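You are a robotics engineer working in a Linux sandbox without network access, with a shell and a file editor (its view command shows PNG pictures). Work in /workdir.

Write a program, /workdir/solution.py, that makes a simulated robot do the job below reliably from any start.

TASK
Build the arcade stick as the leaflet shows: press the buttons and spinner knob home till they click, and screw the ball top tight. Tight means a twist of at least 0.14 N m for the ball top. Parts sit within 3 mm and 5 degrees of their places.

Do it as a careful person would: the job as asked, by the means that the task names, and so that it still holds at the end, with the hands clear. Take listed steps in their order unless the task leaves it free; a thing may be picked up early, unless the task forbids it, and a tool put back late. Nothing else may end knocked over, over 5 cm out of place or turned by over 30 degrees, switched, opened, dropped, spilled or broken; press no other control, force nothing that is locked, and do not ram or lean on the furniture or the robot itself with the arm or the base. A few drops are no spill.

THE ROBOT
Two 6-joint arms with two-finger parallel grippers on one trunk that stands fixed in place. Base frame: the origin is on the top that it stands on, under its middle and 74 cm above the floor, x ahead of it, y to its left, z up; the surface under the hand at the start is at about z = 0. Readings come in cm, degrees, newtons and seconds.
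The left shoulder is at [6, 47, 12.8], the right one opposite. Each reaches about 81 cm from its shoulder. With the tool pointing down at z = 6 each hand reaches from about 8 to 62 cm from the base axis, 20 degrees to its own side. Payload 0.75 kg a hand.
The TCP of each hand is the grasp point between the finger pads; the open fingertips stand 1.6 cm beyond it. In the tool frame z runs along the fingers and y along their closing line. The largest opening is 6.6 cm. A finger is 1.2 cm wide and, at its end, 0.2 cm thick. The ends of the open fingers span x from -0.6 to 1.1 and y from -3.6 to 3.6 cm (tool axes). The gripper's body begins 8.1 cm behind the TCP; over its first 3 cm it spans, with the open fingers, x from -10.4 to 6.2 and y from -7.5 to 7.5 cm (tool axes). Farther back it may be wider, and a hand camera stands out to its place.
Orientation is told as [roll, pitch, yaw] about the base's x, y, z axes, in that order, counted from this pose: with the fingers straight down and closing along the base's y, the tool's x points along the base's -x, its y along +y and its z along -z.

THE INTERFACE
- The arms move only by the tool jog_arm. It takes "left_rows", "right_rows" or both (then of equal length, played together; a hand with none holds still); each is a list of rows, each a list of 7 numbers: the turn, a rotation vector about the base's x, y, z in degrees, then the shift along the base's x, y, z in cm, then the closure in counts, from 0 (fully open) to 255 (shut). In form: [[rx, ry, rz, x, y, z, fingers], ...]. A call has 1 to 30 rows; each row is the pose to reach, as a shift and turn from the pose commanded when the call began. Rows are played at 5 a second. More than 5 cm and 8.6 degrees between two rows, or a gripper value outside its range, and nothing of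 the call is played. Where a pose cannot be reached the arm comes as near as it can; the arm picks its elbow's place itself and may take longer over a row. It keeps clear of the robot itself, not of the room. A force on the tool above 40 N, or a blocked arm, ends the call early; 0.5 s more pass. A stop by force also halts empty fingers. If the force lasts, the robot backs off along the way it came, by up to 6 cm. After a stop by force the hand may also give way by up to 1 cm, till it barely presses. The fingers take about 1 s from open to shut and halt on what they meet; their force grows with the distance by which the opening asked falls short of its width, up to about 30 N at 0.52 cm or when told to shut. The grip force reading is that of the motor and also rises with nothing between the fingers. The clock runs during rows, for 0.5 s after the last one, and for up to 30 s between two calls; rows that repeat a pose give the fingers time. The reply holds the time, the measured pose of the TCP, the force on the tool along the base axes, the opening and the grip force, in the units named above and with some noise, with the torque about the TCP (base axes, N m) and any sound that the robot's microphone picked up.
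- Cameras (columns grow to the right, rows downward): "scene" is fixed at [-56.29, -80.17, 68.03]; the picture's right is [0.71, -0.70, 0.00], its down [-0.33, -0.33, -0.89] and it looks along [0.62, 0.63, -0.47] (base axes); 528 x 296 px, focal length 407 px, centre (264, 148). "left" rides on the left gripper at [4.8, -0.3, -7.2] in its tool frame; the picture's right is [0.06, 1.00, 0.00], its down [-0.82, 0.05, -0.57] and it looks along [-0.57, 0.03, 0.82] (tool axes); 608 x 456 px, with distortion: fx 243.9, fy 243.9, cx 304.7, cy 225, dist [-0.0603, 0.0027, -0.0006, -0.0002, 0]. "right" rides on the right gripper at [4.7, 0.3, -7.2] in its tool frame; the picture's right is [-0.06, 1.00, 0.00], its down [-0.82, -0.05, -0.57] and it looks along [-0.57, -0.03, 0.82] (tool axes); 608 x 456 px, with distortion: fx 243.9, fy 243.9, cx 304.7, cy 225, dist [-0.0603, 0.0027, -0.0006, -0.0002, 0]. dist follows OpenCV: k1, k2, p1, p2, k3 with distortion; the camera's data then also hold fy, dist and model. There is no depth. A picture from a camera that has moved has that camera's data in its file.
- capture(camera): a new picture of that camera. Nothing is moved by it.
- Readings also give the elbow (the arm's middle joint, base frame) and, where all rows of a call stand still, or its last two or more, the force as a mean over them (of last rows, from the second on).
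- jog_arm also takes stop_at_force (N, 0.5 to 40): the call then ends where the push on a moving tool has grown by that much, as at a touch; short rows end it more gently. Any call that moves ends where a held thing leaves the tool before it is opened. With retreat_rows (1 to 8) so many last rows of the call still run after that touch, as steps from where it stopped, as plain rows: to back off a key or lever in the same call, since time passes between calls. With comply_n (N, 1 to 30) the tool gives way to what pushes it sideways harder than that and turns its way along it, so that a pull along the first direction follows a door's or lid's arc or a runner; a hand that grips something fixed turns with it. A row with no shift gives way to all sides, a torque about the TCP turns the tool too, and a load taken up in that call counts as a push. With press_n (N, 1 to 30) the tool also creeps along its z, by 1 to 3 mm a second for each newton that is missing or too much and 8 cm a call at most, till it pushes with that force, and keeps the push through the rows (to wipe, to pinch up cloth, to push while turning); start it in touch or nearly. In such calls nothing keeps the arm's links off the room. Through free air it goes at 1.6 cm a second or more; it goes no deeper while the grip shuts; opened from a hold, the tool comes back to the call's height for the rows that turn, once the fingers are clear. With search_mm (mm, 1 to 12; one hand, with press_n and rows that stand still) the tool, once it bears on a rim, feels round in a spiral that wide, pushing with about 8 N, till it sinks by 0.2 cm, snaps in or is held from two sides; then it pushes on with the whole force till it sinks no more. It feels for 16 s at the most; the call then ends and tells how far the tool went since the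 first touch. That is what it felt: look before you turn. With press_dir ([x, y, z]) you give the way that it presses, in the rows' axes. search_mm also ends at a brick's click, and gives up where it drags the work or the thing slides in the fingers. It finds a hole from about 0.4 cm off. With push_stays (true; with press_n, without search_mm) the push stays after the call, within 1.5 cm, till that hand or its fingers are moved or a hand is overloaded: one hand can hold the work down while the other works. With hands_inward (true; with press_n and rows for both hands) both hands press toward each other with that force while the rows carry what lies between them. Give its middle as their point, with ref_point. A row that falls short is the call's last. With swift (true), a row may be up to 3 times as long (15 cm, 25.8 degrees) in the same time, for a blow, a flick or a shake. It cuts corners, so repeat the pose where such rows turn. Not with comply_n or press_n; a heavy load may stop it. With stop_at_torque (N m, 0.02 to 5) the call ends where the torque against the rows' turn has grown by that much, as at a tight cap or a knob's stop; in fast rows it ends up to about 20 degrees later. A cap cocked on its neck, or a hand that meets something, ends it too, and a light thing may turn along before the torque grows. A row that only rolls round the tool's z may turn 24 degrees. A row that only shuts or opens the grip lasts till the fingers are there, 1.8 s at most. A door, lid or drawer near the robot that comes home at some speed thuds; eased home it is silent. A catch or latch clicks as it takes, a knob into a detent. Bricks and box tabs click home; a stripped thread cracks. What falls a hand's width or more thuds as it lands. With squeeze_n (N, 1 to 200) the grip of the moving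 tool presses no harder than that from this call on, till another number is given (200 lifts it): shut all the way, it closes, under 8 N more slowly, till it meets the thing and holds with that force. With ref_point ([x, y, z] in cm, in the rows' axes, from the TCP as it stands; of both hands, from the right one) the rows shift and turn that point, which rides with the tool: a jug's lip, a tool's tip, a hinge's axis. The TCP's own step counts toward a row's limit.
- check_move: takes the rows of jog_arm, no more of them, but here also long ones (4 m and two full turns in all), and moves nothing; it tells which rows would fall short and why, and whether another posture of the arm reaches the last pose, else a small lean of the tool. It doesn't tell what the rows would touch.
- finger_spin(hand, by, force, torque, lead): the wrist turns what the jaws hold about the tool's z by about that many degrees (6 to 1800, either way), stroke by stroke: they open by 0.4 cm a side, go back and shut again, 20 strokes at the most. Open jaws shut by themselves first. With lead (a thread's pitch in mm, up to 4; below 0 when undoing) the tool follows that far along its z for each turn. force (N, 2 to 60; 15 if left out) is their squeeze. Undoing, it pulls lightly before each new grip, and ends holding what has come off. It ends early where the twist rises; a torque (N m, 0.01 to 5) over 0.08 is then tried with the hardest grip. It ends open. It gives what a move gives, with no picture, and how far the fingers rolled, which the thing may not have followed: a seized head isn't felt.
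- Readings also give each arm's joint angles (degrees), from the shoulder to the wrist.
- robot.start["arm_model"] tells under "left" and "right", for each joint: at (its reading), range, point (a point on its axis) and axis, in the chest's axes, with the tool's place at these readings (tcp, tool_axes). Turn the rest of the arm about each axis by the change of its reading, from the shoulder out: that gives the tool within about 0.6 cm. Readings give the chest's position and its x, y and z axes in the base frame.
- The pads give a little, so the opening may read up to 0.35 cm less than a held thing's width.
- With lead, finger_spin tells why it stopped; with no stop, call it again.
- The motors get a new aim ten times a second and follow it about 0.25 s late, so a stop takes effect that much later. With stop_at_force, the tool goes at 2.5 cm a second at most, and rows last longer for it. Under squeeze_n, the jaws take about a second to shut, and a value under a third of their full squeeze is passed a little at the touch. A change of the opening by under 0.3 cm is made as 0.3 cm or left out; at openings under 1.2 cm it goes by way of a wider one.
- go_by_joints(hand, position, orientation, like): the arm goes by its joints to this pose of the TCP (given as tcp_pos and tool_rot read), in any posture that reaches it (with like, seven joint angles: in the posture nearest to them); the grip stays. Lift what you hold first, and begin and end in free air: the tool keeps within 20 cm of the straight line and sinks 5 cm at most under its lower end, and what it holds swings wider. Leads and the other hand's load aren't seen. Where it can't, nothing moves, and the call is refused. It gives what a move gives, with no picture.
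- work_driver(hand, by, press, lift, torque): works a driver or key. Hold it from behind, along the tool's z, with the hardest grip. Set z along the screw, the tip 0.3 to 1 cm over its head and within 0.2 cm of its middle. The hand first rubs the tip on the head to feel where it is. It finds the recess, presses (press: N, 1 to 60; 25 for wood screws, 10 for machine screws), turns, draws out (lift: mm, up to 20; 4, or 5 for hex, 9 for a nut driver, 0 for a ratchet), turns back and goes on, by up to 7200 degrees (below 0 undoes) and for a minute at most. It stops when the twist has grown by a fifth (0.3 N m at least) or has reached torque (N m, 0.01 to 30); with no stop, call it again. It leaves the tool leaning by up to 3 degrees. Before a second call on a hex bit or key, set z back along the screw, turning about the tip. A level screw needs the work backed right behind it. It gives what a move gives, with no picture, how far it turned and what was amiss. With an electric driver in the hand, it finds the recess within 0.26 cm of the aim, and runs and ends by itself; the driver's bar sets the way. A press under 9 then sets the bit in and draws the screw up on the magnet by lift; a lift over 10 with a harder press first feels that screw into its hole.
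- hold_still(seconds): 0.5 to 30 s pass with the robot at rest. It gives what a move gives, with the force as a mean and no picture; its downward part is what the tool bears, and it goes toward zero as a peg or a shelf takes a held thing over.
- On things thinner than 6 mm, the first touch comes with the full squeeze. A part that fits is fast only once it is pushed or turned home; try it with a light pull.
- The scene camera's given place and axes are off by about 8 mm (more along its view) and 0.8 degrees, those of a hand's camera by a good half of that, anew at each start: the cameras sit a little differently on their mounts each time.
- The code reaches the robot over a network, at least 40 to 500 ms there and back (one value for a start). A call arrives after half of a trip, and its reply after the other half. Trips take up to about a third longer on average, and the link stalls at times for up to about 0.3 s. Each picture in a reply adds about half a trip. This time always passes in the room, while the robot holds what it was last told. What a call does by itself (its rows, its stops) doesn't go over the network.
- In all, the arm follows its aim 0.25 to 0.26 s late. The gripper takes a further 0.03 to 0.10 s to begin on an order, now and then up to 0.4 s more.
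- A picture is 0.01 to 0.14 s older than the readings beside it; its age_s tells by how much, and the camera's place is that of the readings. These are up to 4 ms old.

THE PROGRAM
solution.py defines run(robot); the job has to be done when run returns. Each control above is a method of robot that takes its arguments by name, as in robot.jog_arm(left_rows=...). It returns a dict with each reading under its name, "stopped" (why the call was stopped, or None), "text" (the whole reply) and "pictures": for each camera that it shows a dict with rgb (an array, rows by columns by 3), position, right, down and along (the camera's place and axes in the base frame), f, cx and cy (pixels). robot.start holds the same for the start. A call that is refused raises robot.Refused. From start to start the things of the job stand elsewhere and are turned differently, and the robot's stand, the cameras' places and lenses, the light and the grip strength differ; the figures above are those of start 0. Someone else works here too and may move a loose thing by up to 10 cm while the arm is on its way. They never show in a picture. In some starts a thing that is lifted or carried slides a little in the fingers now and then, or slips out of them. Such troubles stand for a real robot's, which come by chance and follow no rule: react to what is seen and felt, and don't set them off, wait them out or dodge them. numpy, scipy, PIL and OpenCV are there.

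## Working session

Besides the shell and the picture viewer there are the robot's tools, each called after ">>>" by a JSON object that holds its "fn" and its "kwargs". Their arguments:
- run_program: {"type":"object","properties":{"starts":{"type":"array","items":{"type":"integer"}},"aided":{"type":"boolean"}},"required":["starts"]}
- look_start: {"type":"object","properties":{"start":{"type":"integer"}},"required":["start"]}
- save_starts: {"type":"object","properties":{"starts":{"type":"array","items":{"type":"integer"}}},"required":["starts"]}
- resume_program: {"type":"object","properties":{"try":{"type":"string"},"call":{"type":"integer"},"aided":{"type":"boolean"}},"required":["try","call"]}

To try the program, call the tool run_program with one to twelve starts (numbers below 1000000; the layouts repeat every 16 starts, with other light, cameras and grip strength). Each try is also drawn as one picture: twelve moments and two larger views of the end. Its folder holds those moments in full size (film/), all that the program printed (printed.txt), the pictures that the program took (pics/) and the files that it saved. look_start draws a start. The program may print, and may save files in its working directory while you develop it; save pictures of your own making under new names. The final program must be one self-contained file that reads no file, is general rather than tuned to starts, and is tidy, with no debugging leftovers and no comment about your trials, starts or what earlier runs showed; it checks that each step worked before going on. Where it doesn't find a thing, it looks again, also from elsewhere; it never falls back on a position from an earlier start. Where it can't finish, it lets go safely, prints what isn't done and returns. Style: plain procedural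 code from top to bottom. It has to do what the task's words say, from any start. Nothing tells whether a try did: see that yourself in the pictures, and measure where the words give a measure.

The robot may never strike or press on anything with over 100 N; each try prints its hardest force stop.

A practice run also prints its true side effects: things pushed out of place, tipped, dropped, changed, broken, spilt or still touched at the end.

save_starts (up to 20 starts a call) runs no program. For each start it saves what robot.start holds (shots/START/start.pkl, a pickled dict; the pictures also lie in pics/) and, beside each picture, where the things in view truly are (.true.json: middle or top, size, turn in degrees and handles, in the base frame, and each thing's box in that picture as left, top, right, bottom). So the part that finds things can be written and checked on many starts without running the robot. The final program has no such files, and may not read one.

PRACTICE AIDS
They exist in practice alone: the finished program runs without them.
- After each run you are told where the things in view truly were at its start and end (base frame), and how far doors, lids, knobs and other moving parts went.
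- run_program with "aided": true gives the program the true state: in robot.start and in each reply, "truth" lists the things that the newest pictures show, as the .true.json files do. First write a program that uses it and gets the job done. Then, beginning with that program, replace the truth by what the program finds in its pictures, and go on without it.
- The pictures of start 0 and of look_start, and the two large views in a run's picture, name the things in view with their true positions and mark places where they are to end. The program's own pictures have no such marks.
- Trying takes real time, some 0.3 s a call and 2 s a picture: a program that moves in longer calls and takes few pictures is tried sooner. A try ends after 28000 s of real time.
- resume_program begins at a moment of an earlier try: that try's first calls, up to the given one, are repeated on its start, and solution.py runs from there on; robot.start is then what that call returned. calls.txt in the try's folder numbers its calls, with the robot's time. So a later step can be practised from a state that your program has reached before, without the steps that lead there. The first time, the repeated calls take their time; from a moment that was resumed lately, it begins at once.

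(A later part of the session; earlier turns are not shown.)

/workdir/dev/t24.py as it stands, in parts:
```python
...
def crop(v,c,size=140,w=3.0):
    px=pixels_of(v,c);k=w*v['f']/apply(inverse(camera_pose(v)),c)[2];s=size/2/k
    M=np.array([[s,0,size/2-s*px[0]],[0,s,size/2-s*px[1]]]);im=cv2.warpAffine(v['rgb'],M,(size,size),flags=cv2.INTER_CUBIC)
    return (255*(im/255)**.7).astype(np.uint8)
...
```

View /workdir/pics/l2.png

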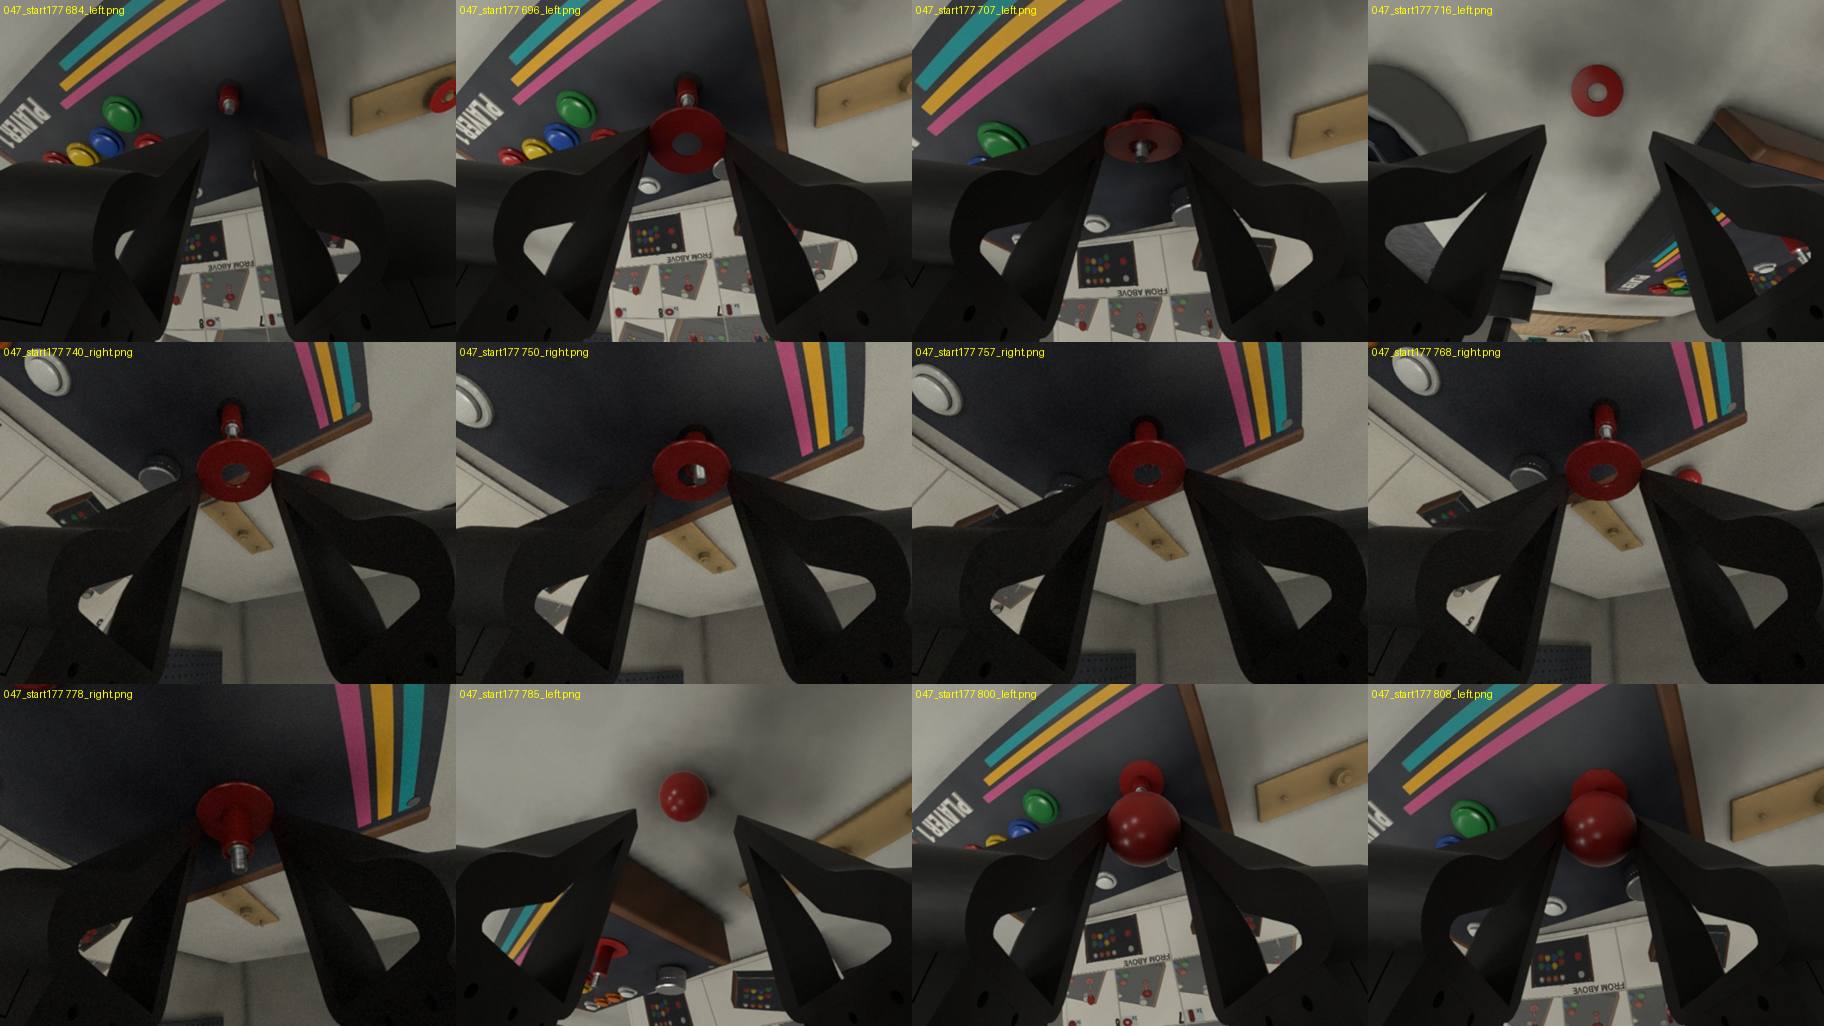

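View /workdir/pics/l3.png

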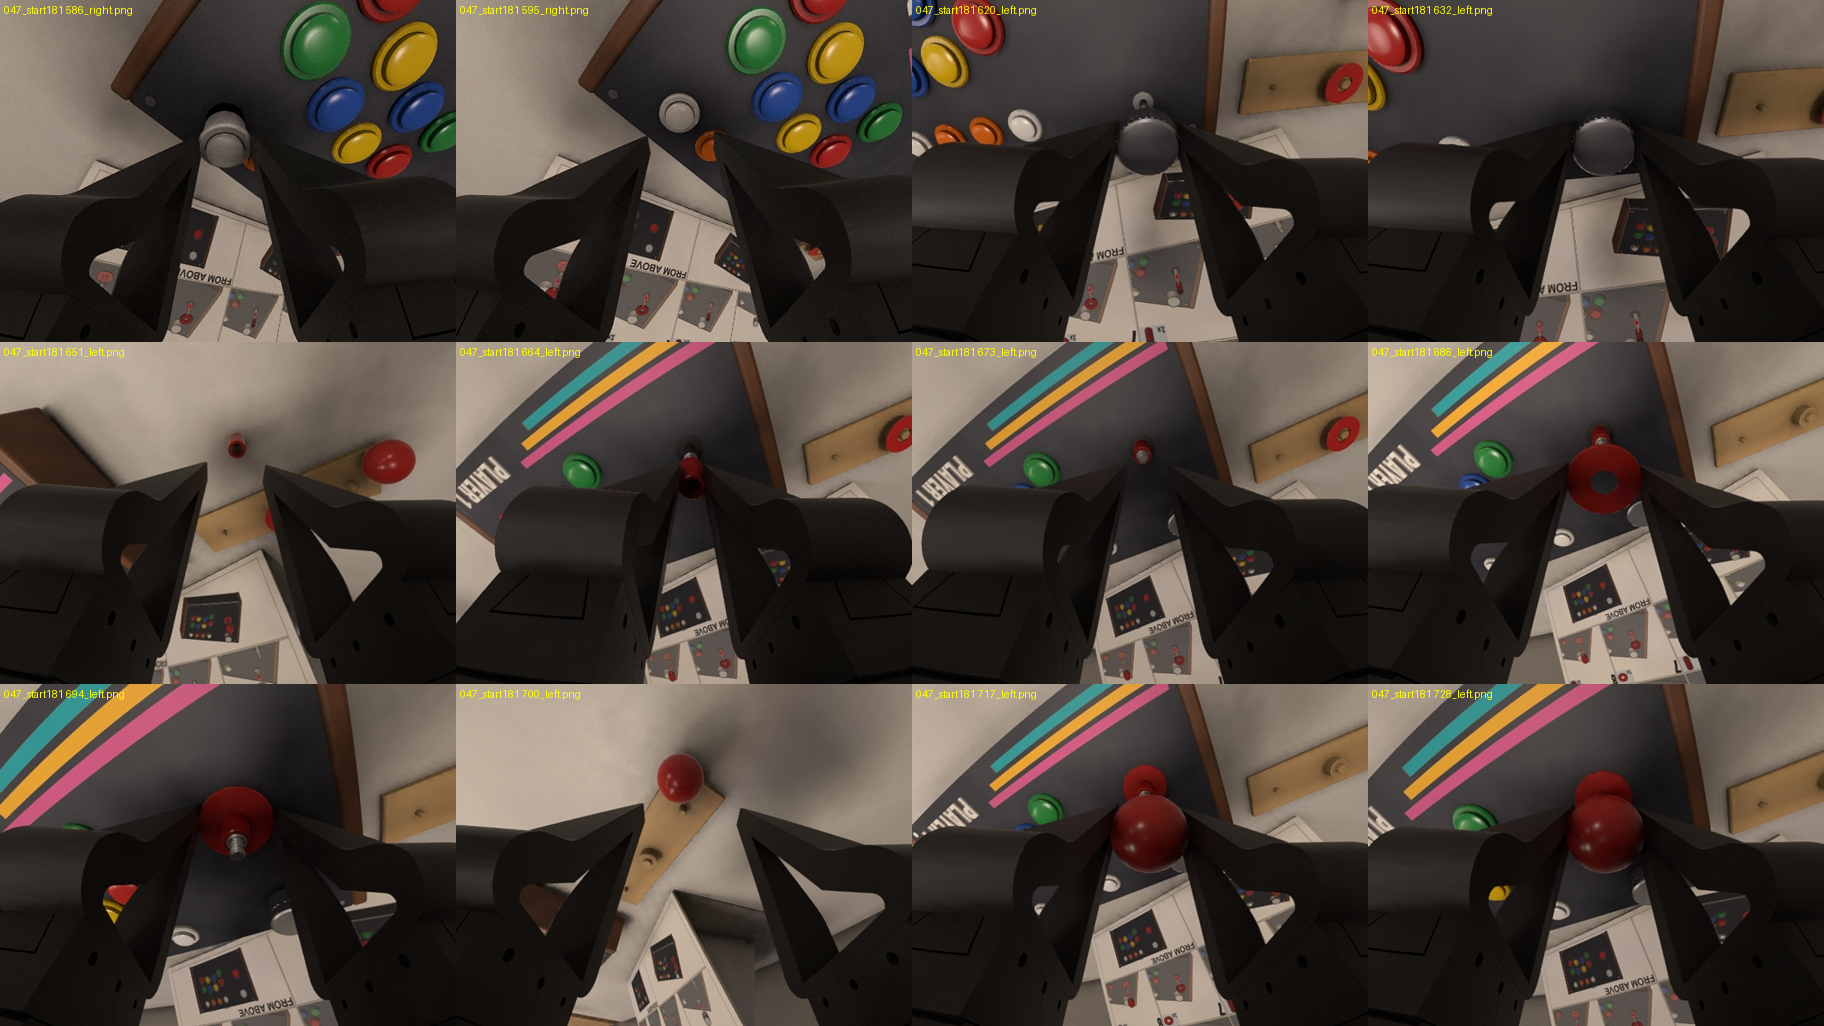

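```bash
cd /workdir; sed -n 1672,2009p solution.py
```

```text
def pick_up(hand, part, T):
    """Takes a part with the tool's axes as in T, after a close look. Tells whether it is in the hand."""
    kind = part['kind']
    want_opening(hand, GRIPS[kind]['take'])
    if not travel(hand, raised(off_the_foot(hand, T), 5)):
        S['failed'].append(T)
        for other in S['parts']:
            other['tries'] += apart(other, part) < 1
        return False
    view = look(hand)
    if not may_descend(view):
        S['failed'].append(T)
        return False
    note_parts(view, {0, PANEL_Z if part['level'] == PANEL_Z else 0})
    similar = [other for other in S['parts'] if alike(other['colour'], part['colour'])]
    found = min((other for other in similar if other['time'] == view['time']),
                key=lambda other: apart(other, part), default=None)
    if found is None or apart(found, part) > 2:
        S['failed'] += [T] * (found is None)
        for other in similar:
            if apart(other, part) <= 1:
                forget(other)
        if found is None or apart(found, part) > 11:
            look_near(hand, middle_of(part), part['colour'])
        return False
    seen = taken_as(found, kind)
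    if kind == 'sleeve' and seen['pose'][:3, 2] @ part['pose'][:3, 2] < 0:
        seen = dict(seen, pose=resting(kind, middle_of(seen), -seen['pose'][:3, 2], seen['level']))
    if (found['kind'] != kind or angle_between(seen['pose'][:3, 2], part['pose'][:3, 2]) > 20 * DEG
            or is_lying(seen) != is_lying(part)):
        return False
    veer = swing(*(other['pose'][:3, 2] * [1, 1, 0] for other in (part, seen))) if is_lying(part) else np.eye(3)
    T = off_the_foot(hand, holding_pose(seen, veer @ T[:3, :3]))
    arrived = lower(hand, T, (3, 1.6, 0.7, 0.3, 0))
    if not (arrived and set_grip(hand, 0) and abs(S['reply'][hand + '_opening'] - GRIPS[kind]['width']) < 0.4):
        S['failed'].append(T)
        found['tries'] += 1
        set_grip(hand, GRIPS[kind]['take'])
        rise(hand, 4)
        if not arrived:
            seek_case(hand)
        return False
    grip = inverse(tool_pose(hand)) @ seen['pose']
    grip[1, 3] -= apply(grip, [0, 0, GRIPS[kind]['height']])[1]
    forget(found)
    S['held'][hand] = dict(seen, grip=grip, guess=grip)
    rise(hand, 3)
    return is_holding(hand)


def let_go(hand, opening, level):
    """Opens the fingers and notes the part as loose where it is."""
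    part = dict(S['held'][hand], pose=held_pose(hand), level=level, votes=1.0, scale=6)
    if lean_of(part) < (FALLEN if part['kind'] in ('ball', 'sleeve') else 33 * DEG):
        part['pose'] = resting(part['kind'], middle_of(part), UP, level)
    if part['kind'] == 'ball':
        S['ball_axis'] = None if S['ball_axis'] is None else part['pose'][:3, 2]
        S['ball_guess'] = tool_pose(hand)[:3, 1]
    set_grip(hand, opening)
    S['held'][hand] = None
    S['parts'].append(part)
    return part


def set_down(hand, R, spot):
    """Puts the held part on a free spot."""
    part = S['held'][hand]

    def aim():
        turned = R @ part['grip'][:3, :3]
        return frame(R, resting(part['kind'], spot[:3], turned[:, 2], spot[2])[:3, 3] - R @ part['grip'][:3, 3])
    if not travel(hand, raised(aim(), 3.5)):
        S['failed'].append(aim())
        return
    view = see_held(hand)
    if not is_holding(hand) or (view and not may_descend(view)):
        S['failed'].append(aim())
        return
    lower(hand, aim(), (2, 1, 0.5, 0.2, -0.1))
    if tool_pose(hand)[2, 3] > aim()[2, 3] + 1.5:
        S['failed'].append(aim())
        seek_case(hand)
        return
    let_go(hand, GRIPS[part['kind']]['take'], spot[2])
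    rise(hand, 4)


# ---------------------------------------------------------------- fitting

def height_and_miss(pose, place):
    """How high a part's foot is over the panel, and how far it is off the axis of its place."""
    away = pose[:3, 3] - seat_pose(place, 0)[:3, 3]
    return away[2], norm(away[:2])


def enter(hand, place, R):
    """Sets the held part into or onto its seat. Tells whether it went in straight."""
    part = S['held'][hand]
    seat, gripped = SEATS[part['kind']], GRIPS[part['kind']]['height']

    def aim():
        # The ball is spun about the tool's axis, which must therefore not lean.
        upright = R if place == 'ball' else swing(R @ part['grip'][:3, 2], UP) @ R
        # A press drifts away from the shoulder, so the aim lies a little towards it.
        mouth = seat_pose(place, seat['mouth'])[:3, 3]
        return frame(upright, mouth - upright @ part['grip'][:3, 3] - spin(bearing(hand, mouth)) @ [0.06, 0, 0])

    def watch(sunk=False):
        view = see_held(hand, sunk)
        return view is not None and may_descend(view) and is_clear()

    def is_clear():
        gap = gaps(aim()[None], gripper_points(S['reply'][hand + '_opening']), PANEL_Z, others())
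        return gap.min() > -0.6 and angle_between(R @ part['grip'][:3, 2], UP) < 25 * DEG
    if not (is_clear() and travel(hand, raised(aim(), 3)) and watch() and lower(hand, aim(), (1.8, 1.0))
            and watch() and lower(hand, aim(), (0.6, 0.35))):
        return False
    for _ in range(5):
        lower(hand, aim(), (0.2,))
        away = held_pose(hand)[:3, 3] - (aim() @ part['grip'])[:3, 3]
        if away[2] < -0.25 or (away[2] < 0.28 and norm(away[:2]) < 0.07):
            break
    stay(hand, 12, press_n=3)
    height, miss = height_and_miss(held_pose(hand), place)
    if height > seat['entered'] - 0.1 and miss < 0.28:
        stay(hand, 3, press_n=4, search_mm=3)
    doubt_case(0.1, 0.3 * DEG)
    if not watch(sunk=True):
        return False
    height, miss = height_and_miss(held_pose(hand) @ frame(None, gripped * UP), place)
    return height - gripped < seat['entered'] and miss < 0.4


def see_seated(hand, part, place):
    """Looks at a part that was let go at its place. Returns its foot's height, or None if it is not there."""
    view = look(hand)
    seat, whole = SEATS[part['kind']], view['free'].copy()
    shape = dict(part, sunk=-seat['free'])
    heights = (seat['home'] + 0.1, seat['free']) if part['kind'] in CLICKING else (seat['home'],)
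    for height in heights:
        for _, pixels in hulls_of(view, inverse(camera_pose(view)) @ seat_pose(place, height), shape):
            paint(view['free'], pixels, 0)
    keep_case_in_sight(view)
    camera = camera_pose(view)
    spread = np.diag(np.square([0.03, 0.03, 0.001, 0.04, 0.04, 0.3]))
    fits = [fit_part(view, inverse(camera) @ seat_pose(place, height), spread, shape, whole) for height in heights]
    T, share = max(fits, key=lambda fit: fit[1])
    height, miss = height_and_miss(camera @ T, place)
    return height if share > 0.5 and miss < 0.3 else None


def note_fall(part):
    S['upset'].add((part['kind'], part['colour']))
    if part['kind'] == 'ball':
        S['ball_axis'] = None


def has_fallen(hand, part, place):
    """Looks whether a part that was let go at its place lies beside it."""
    note_fall(part)
    view = look(hand)
    note_parts(view, (PANEL_Z,))
    S['parts'] = [other for other in S['parts'] if height_and_miss(frame(None, middle_of(other)), place)[1] > 1.2]
    return any(other['time'] == view['time'] and alike(other['colour'], part['colour']) for other in S['parts'])


def press_home(hand, part, place, R, inward):
    """Presses a button or the knob with the shut fingertips until it clicks. Tells whether it did.

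    The fingertips' lowest corner is set down a little inward of the middle, towards the shoulder.
    """
    set_grip(hand, 0)
    top = seat_pose(place, SEATS[part['kind']]['free'] + SHAPES[part['kind']][-1][-1][1])[:3, 3]
    top -= spin(bearing(hand, top)) @ [inward, 0, 0]
    corner = [0.4 - np.clip(2 * R[2, 0], -0.25, 0.25), 0, 1.6]
    lower(hand, frame(R, top - R @ corner), (1.6, 0.8, 0.3, 0))
    way = push_way(hand)
    for force in (8, 14, 20, 25, 30, 30):
        if 'snap' in S['heard']:
            break
        stay(hand, 7, press_n=force, press_dir=way)
    stay(hand, 6, press_n=1, press_dir=way)
    doubt_case(0.15, 0.4 * DEG)
    rise(hand, 3)
    set_grip(hand, 4.8)
    return 'snap' in S['heard']


def spin_ball(hand, part, way):
    """Screws the ball top on or off, stroke by stroke, setting the open hand back on its middle in between.

    Returns after how many degrees the twist rose, or None if it never did.
    """
    seated = dict(part, pose=seat_pose('ball', SEATS['ball']['free']))
    stroke = STROKE if polar(hand, seated['pose'])[1] < STEADY else STROKE // 2
    turned = misses = 0
    for _ in range(2600 // stroke):
        reply = call('finger_spin', hand=hand, by=way * stroke, force=15, torque=TIGHT, lead=way * PITCH)
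        why = reply['stopped'] or ''
        want_opening(hand, GRIPS['ball']['leave'])
        if 'torque asked' in why:
            return turned
        turned += abs(reply.get('fingers rolled', 0))
        misses = misses + 1 if 'nothing' in why else 0
        if misses > 1 or turned > 2000:
            break
        now = tool_pose(hand)
        goal = holding_pose(seated, swing(now[:3, 2], -UP) @ now[:3, :3])
        goal = shifted(goal, 0.2 * goal[:3, 0])
        if norm(goal[:3, 3] - now[:3, 3]) > 0.3 or angle_between(now[:3, 2], -UP) > 2.5 * DEG:
            stay(hand, 3)
            rise(hand, goal[2, 3] + 1.2 - now[2, 3])
            lower(hand, goal, (0.8, 0.4, 0.15))
    return None


def take_back(hand, part, T, opening):
    """Takes a part that did not go home out of its seat again, with the tool at T."""
    want_opening(hand, opening)
    if travel(hand, raised(T, 3.5)) and lower(hand, T, (2, 1, 0.4, 0)):
        if part['kind'] != 'ball' or spin_ball(hand, part, -1) is None:
            set_grip(hand, 0)
    S['held'][hand] = part
    if not is_holding(hand):
        set_grip(hand, opening)
    rise(hand, 3)


def install(hand, place, R):
    """Fits the held part. Tells whether it is home. One that slips out over its seat may have fallen into it."""
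    part = S['held'][hand]
    kind, seat = part['kind'], SEATS[part['kind']]
    S['heard'] = ''
    part['tries'] += 1
    for _ in range(4):
        entered = enter(hand, place, R)
        if entered or not is_holding(hand):
            break
        rise(hand, 3)
    release, opening = tool_pose(hand), GRIPS[kind]['leave']
    if entered:
        fast = kind != 'ball' or (spin_ball(hand, part, 1) or 0) > 720
        forget(let_go(hand, opening, PANEL_Z))
        rise(hand, 3.5)
    elif is_holding(hand) or height_and_miss(release, place)[1] > 5:
        S['upset'].add((kind, part['colour']))
        return False
    else:
        release, opening = holding_pose(dict(part, pose=seat_pose(place, seat['free'] + 0.8)), R), GRIPS[kind]['take']
        fast = kind != 'ball'
        forget(let_go(hand, opening, PANEL_Z))
        travel(hand, raised(release, 3))
    height = see_seated(hand, part, place)
    if height is None and has_fallen(hand, part, place):
        return False
    if kind in CLICKING and height is not None:
        fast = any(press_home(hand, part, place, R, inward) for inward in (0.12, 0.4, -0.15))
        height = seat['home']
    if not fast or height is None or height > seat['home'] + 0.3:
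        take_back(hand, part, release, opening)
        return False
    S['fitted'][place] = part
    S['doubts'] = 0
    return True


def free_hand(hand):
    """Puts down what the hand still holds, or looks for what it has lost. Tells whether the hand is empty."""
    part = S['held'][hand]
    for _ in range(12):
        if not is_holding(hand):
            break
        side, back, _ = rotvec(swing(DOWN @ part['grip'][:3, 2], UP))
        leans = np.clip(-back, -42 * DEG, 48 * DEG), np.clip(side, -14 * DEG, 14 * DEG)
        spots = free_spots(dict(part, pose=held_pose(hand)), (hand,))[:200:4]
        holds = [(*best_hold(hand, set_at(part, spot), leans, 'take', None, 20), spot) for spot in spots]
        cost, T, spot = min(holds, key=lambda hold: max(hold[0], 3))
        if np.isinf(cost):
            break
        set_down(hand, T[:3, :3], spot)
    if S['held'][hand] and not is_holding(hand):
        S['held'][hand] = None
        note_fall(part)
        look_near(hand, tool_pose(hand)[:3, 3], part['colour'])
    return S['held'][hand] is None


# ---------------------------------------------------------------- the job

def do_step(kind, colour, place):
    """Fetches and fits one part, trying anew from wherever things stand after a setback."""
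    surveys = 0
    for _ in range(40):
        part = choose(kind, colour, place)
        part = part and taken_as(part, kind)
        plan = part and (plan_turn(part) if lean_of(part) > FALLEN else plan_carry(part, place))
        if not plan or S['doubts'] > 2:
            surveys += 1
            if surveys > 3:
                return False
            survey(surveys)
            continue
        hand, take, put, spot = plan
        slant = (4 if spot is None else 8) * DEG
        if pick_up(hand, part, take) and (kind != 'ball' or see_underside(hand) < slant):
            if spot is not None:
                set_down(hand, put[:3, :3], spot)
            elif install(hand, place, put[:3, :3]):
                return True
            else:
                S['failed'].append(put)
        if not free_hand(hand):
            return False
    return False


def give_up(hand):
    """Lowers what the hand still holds till it touches something, and lets it go."""
    nudge(hand, (2 - tool_pose(hand)[2, 3]) * UP, stop_at_force=12)
    set_grip(hand, 6.6)
    S['held'][hand] = None
    rise(hand, 6)


def run(robot):
    set_up(robot)
    for hand in HANDS:
        azimuth, radius, height, *turns = polar(hand, read_pose(hand))
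        play(hand, line(read_pose(hand), pose_at(hand, [azimuth, min(radius, 40), max(height, 27), *turns]), 3))
    steps = list(STEPS)
    if survey(0) or survey(1) or survey(2):
        while steps and do_step(*steps[0]):
            steps.pop(0)
    if is_holding(S['busy']):
        give_up(S['busy'])
    park(S['busy'])
    for kind, colour, place in steps:
        print('Not done:', colour, kind, 'at', place)
```

```bash
cd /workdir; grep -n -E "^(TIGHT|STROKE|PITCH|STEADY)" solution.py; cd runs; for d in 047_start*; do echo "$d pics: $(ls $d/pics/*.png | wc -l) calls: $(wc -l < $d/calls.txt)"; done
cat > /tmp/all.py <<'EOF'
import sys,glob,os
from PIL import Image, ImageDraw
d=sys.argv[1]; out=sys.argv[2]; a=int(sys.argv[3]); b=int(sys.argv[4])
ps=sorted(glob.glob(d+'/pics/*.png'),key=lambda p:int(os.path.basename(p).split('_')[0]))
ps=ps[a:b]
n=10; w,h=192,144
W=Image.new('RGB',(n*w,((len(ps)+n-1)//n)*h))
for i,p in enumerate(ps):
    im=Image.open(p).convert('RGB')
    im=im.crop((104,0,504,300)).resize((w,h))
    ImageDraw.Draw(im).text((2,2),os.path.basename(p)[:-4],fill=(255,255,0))
    W.paste(im,((i%n)*w,(i//n)*h))
W.save(out)
EOF
python3 /tmp/all.py 047_start175 /workdir/pics/m1.png 15 300
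```

```text
118:TIGHT, PITCH, STROKE = 0.25, 1.0, 120
120:STEADY = 49
047_start171 pics: 114 calls: 698
047_start172 pics: 118 calls: 757
047_start173 pics: 115 calls: 685
047_start174 pics: 120 calls: 776
047_start175 pics: 153 calls: 952
047_start176 pics: 112 calls: 696
047_start177 pics: 126 calls: 814
047_start178 pics: 112 calls: 747
047_start179 pics: 110 calls: 656
047_start180 pics: 130 calls: 825
047_start181 pics: 111 calls: 711
047_start182 pics: 114 calls: 695
```

View /workdir/pics/m1.png

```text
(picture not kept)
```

```bash
cd /workdir/runs; python3 - <<'EOF'
from PIL import Image, ImageDraw
d='047_start175/pics/'
names=['561_left','564_left','573_left','577_left','590_left','594_left','609_left','619_left','629_right','640_right','653_right','673_right']
W=Image.new('RGB',(4*400,3*300))
for i,n in enumerate(names):
    im=Image.open(d+n+'.png').convert('RGB').crop((184,60,424,240)).resize((400,300),Image.LANCZOS)
    ImageDraw.Draw(im).text((2,2),n,fill=(255,255,0))
    W.paste(im,((i%4)*400,(i//4)*300))
W.save('/workdir/pics/m2.png')
EOF
python3 /tmp/all.py 047_start180 /workdir/pics/m3.png 20 300
```

```text
(no output)
```

View /workdir/pics/m2.png

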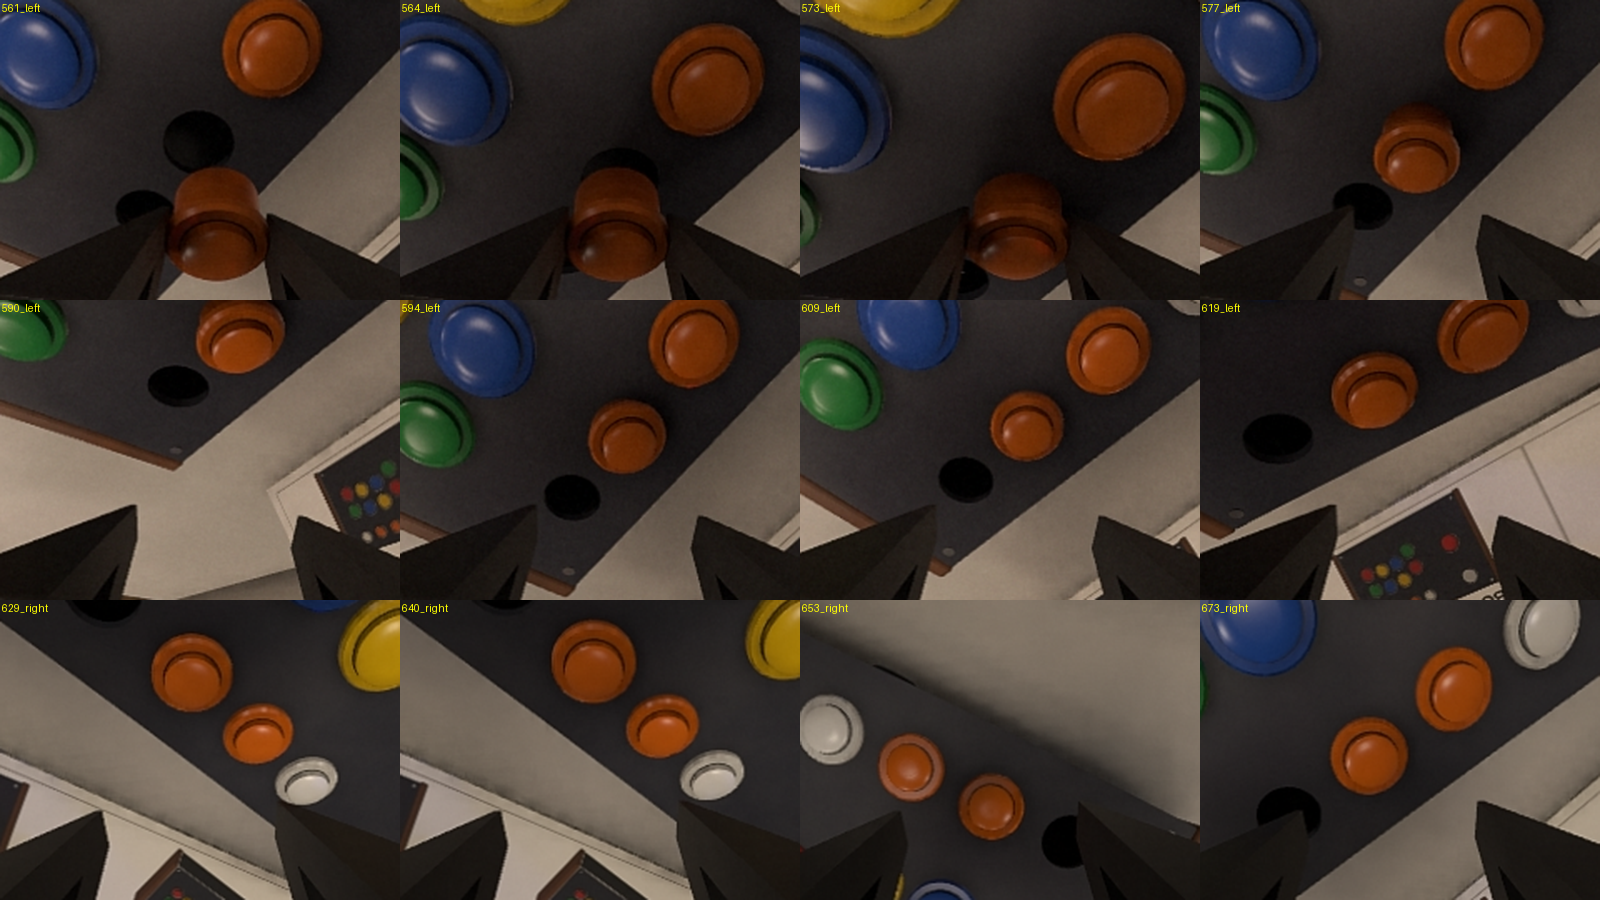

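View /workdir/pics/m3.png

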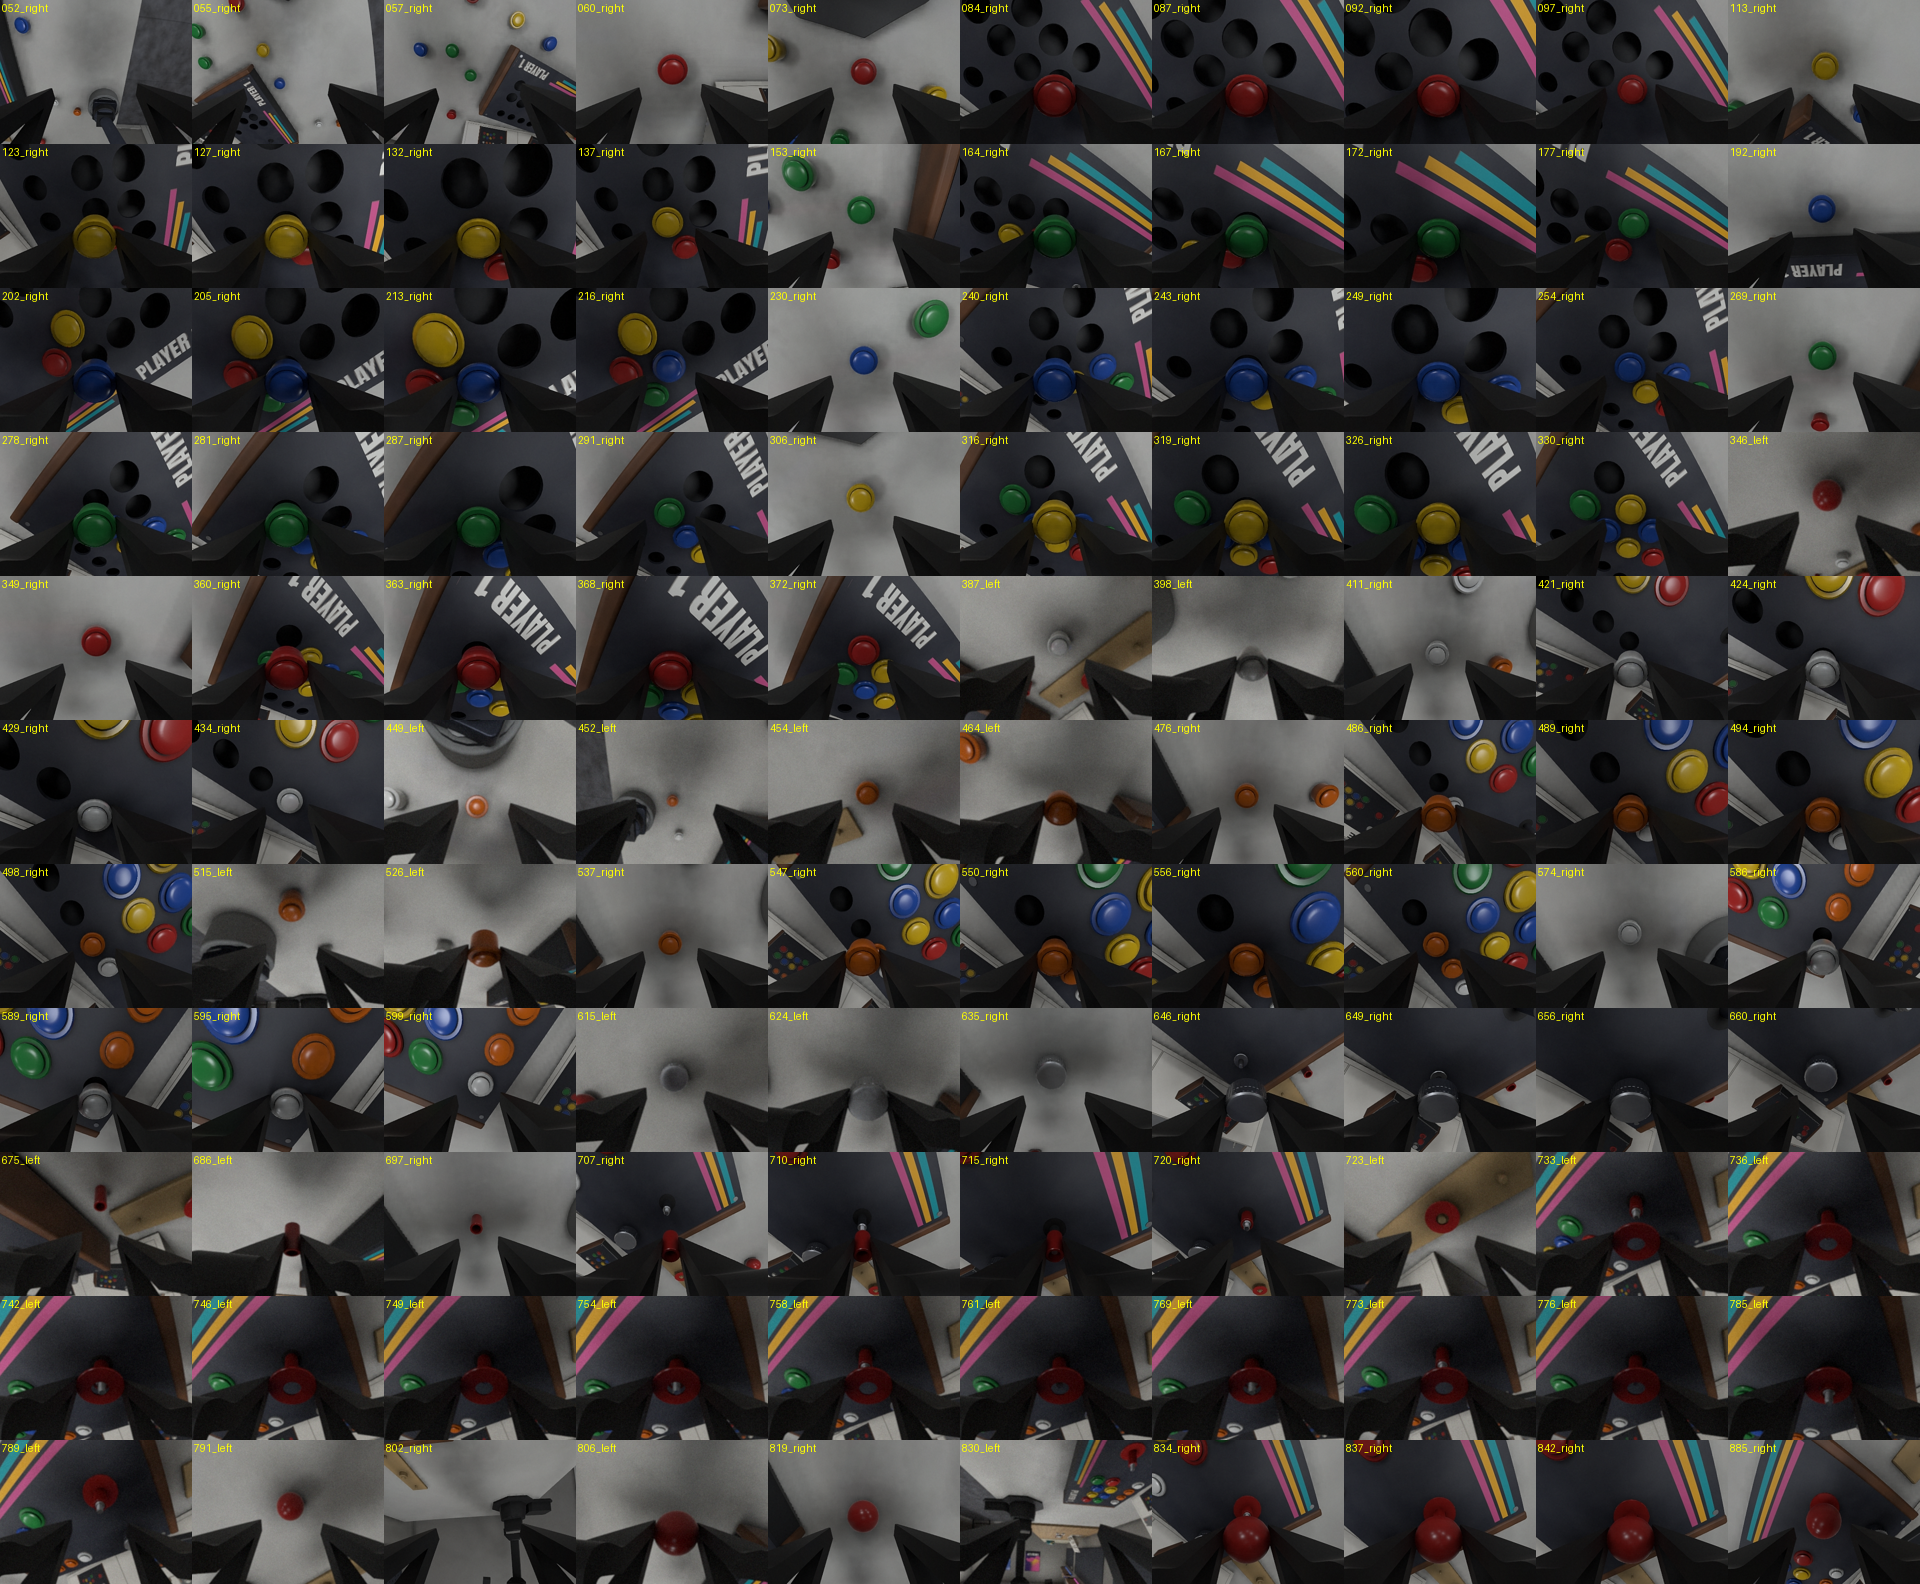

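```bash
cd /workdir/runs; python3 /tmp/all.py 047_start174 /workdir/pics/m4.png 22 300; python3 /tmp/all.py 047_start172 /workdir/pics/m5.png 22 300; cd /workdir; cmp solution.py runs/047_start182/solution.py && echo same; sed -n 1,30p solution.py; python3 -m pyflakes solution.py 2>&1 | head
```

```text
same
"""Builds the arcade stick as its leaflet shows.

The hands' cameras survey the table and find the case and the loose parts. Every later picture of the case
corrects a model of the arms' errors. The parts are then fetched and fitted one by one in the leaflet's order,
and each is checked before the next. Lengths are in cm and angles in radians; a pose is a 4 x 4 matrix.
"""
import itertools
import re

import cv2
import numpy as np
from scipy import ndimage
from scipy.spatial.transform import Rotation

HANDS = ('left', 'right')
UP = np.array([0.0, 0.0, 1.0])
DOWN = np.diag([-1.0, 1.0, -1.0])
DEG = np.pi / 180

# All that the program has learnt so far; set_up fills it.
S = {}

# ---------------------------------------------------------------- the robot

# The filter's state holds for each arm: joint offsets (6), sag (3), a shift (3), the camera mount's error (6)
# and an error that belongs to the present posture (6); then the case's x, y and yaw.
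SLOT = {'left': slice(0, 24), 'right': slice(24, 48), 'case': slice(48, 51)}
ARM_SD = ([1 * DEG] * 3 + [3 * DEG] * 3 + [0.5 * DEG] * 3 + [0.2, 0.2, 0.4] + [0.35 * DEG] * 3 + [0.6] * 3
          + [0.08 * DEG] * 3 + [0.04] * 3)
STIFFNESS = np.array([43, 265, 227, 10, 37, 10.0])
python3.13: No module named pyflakes
```

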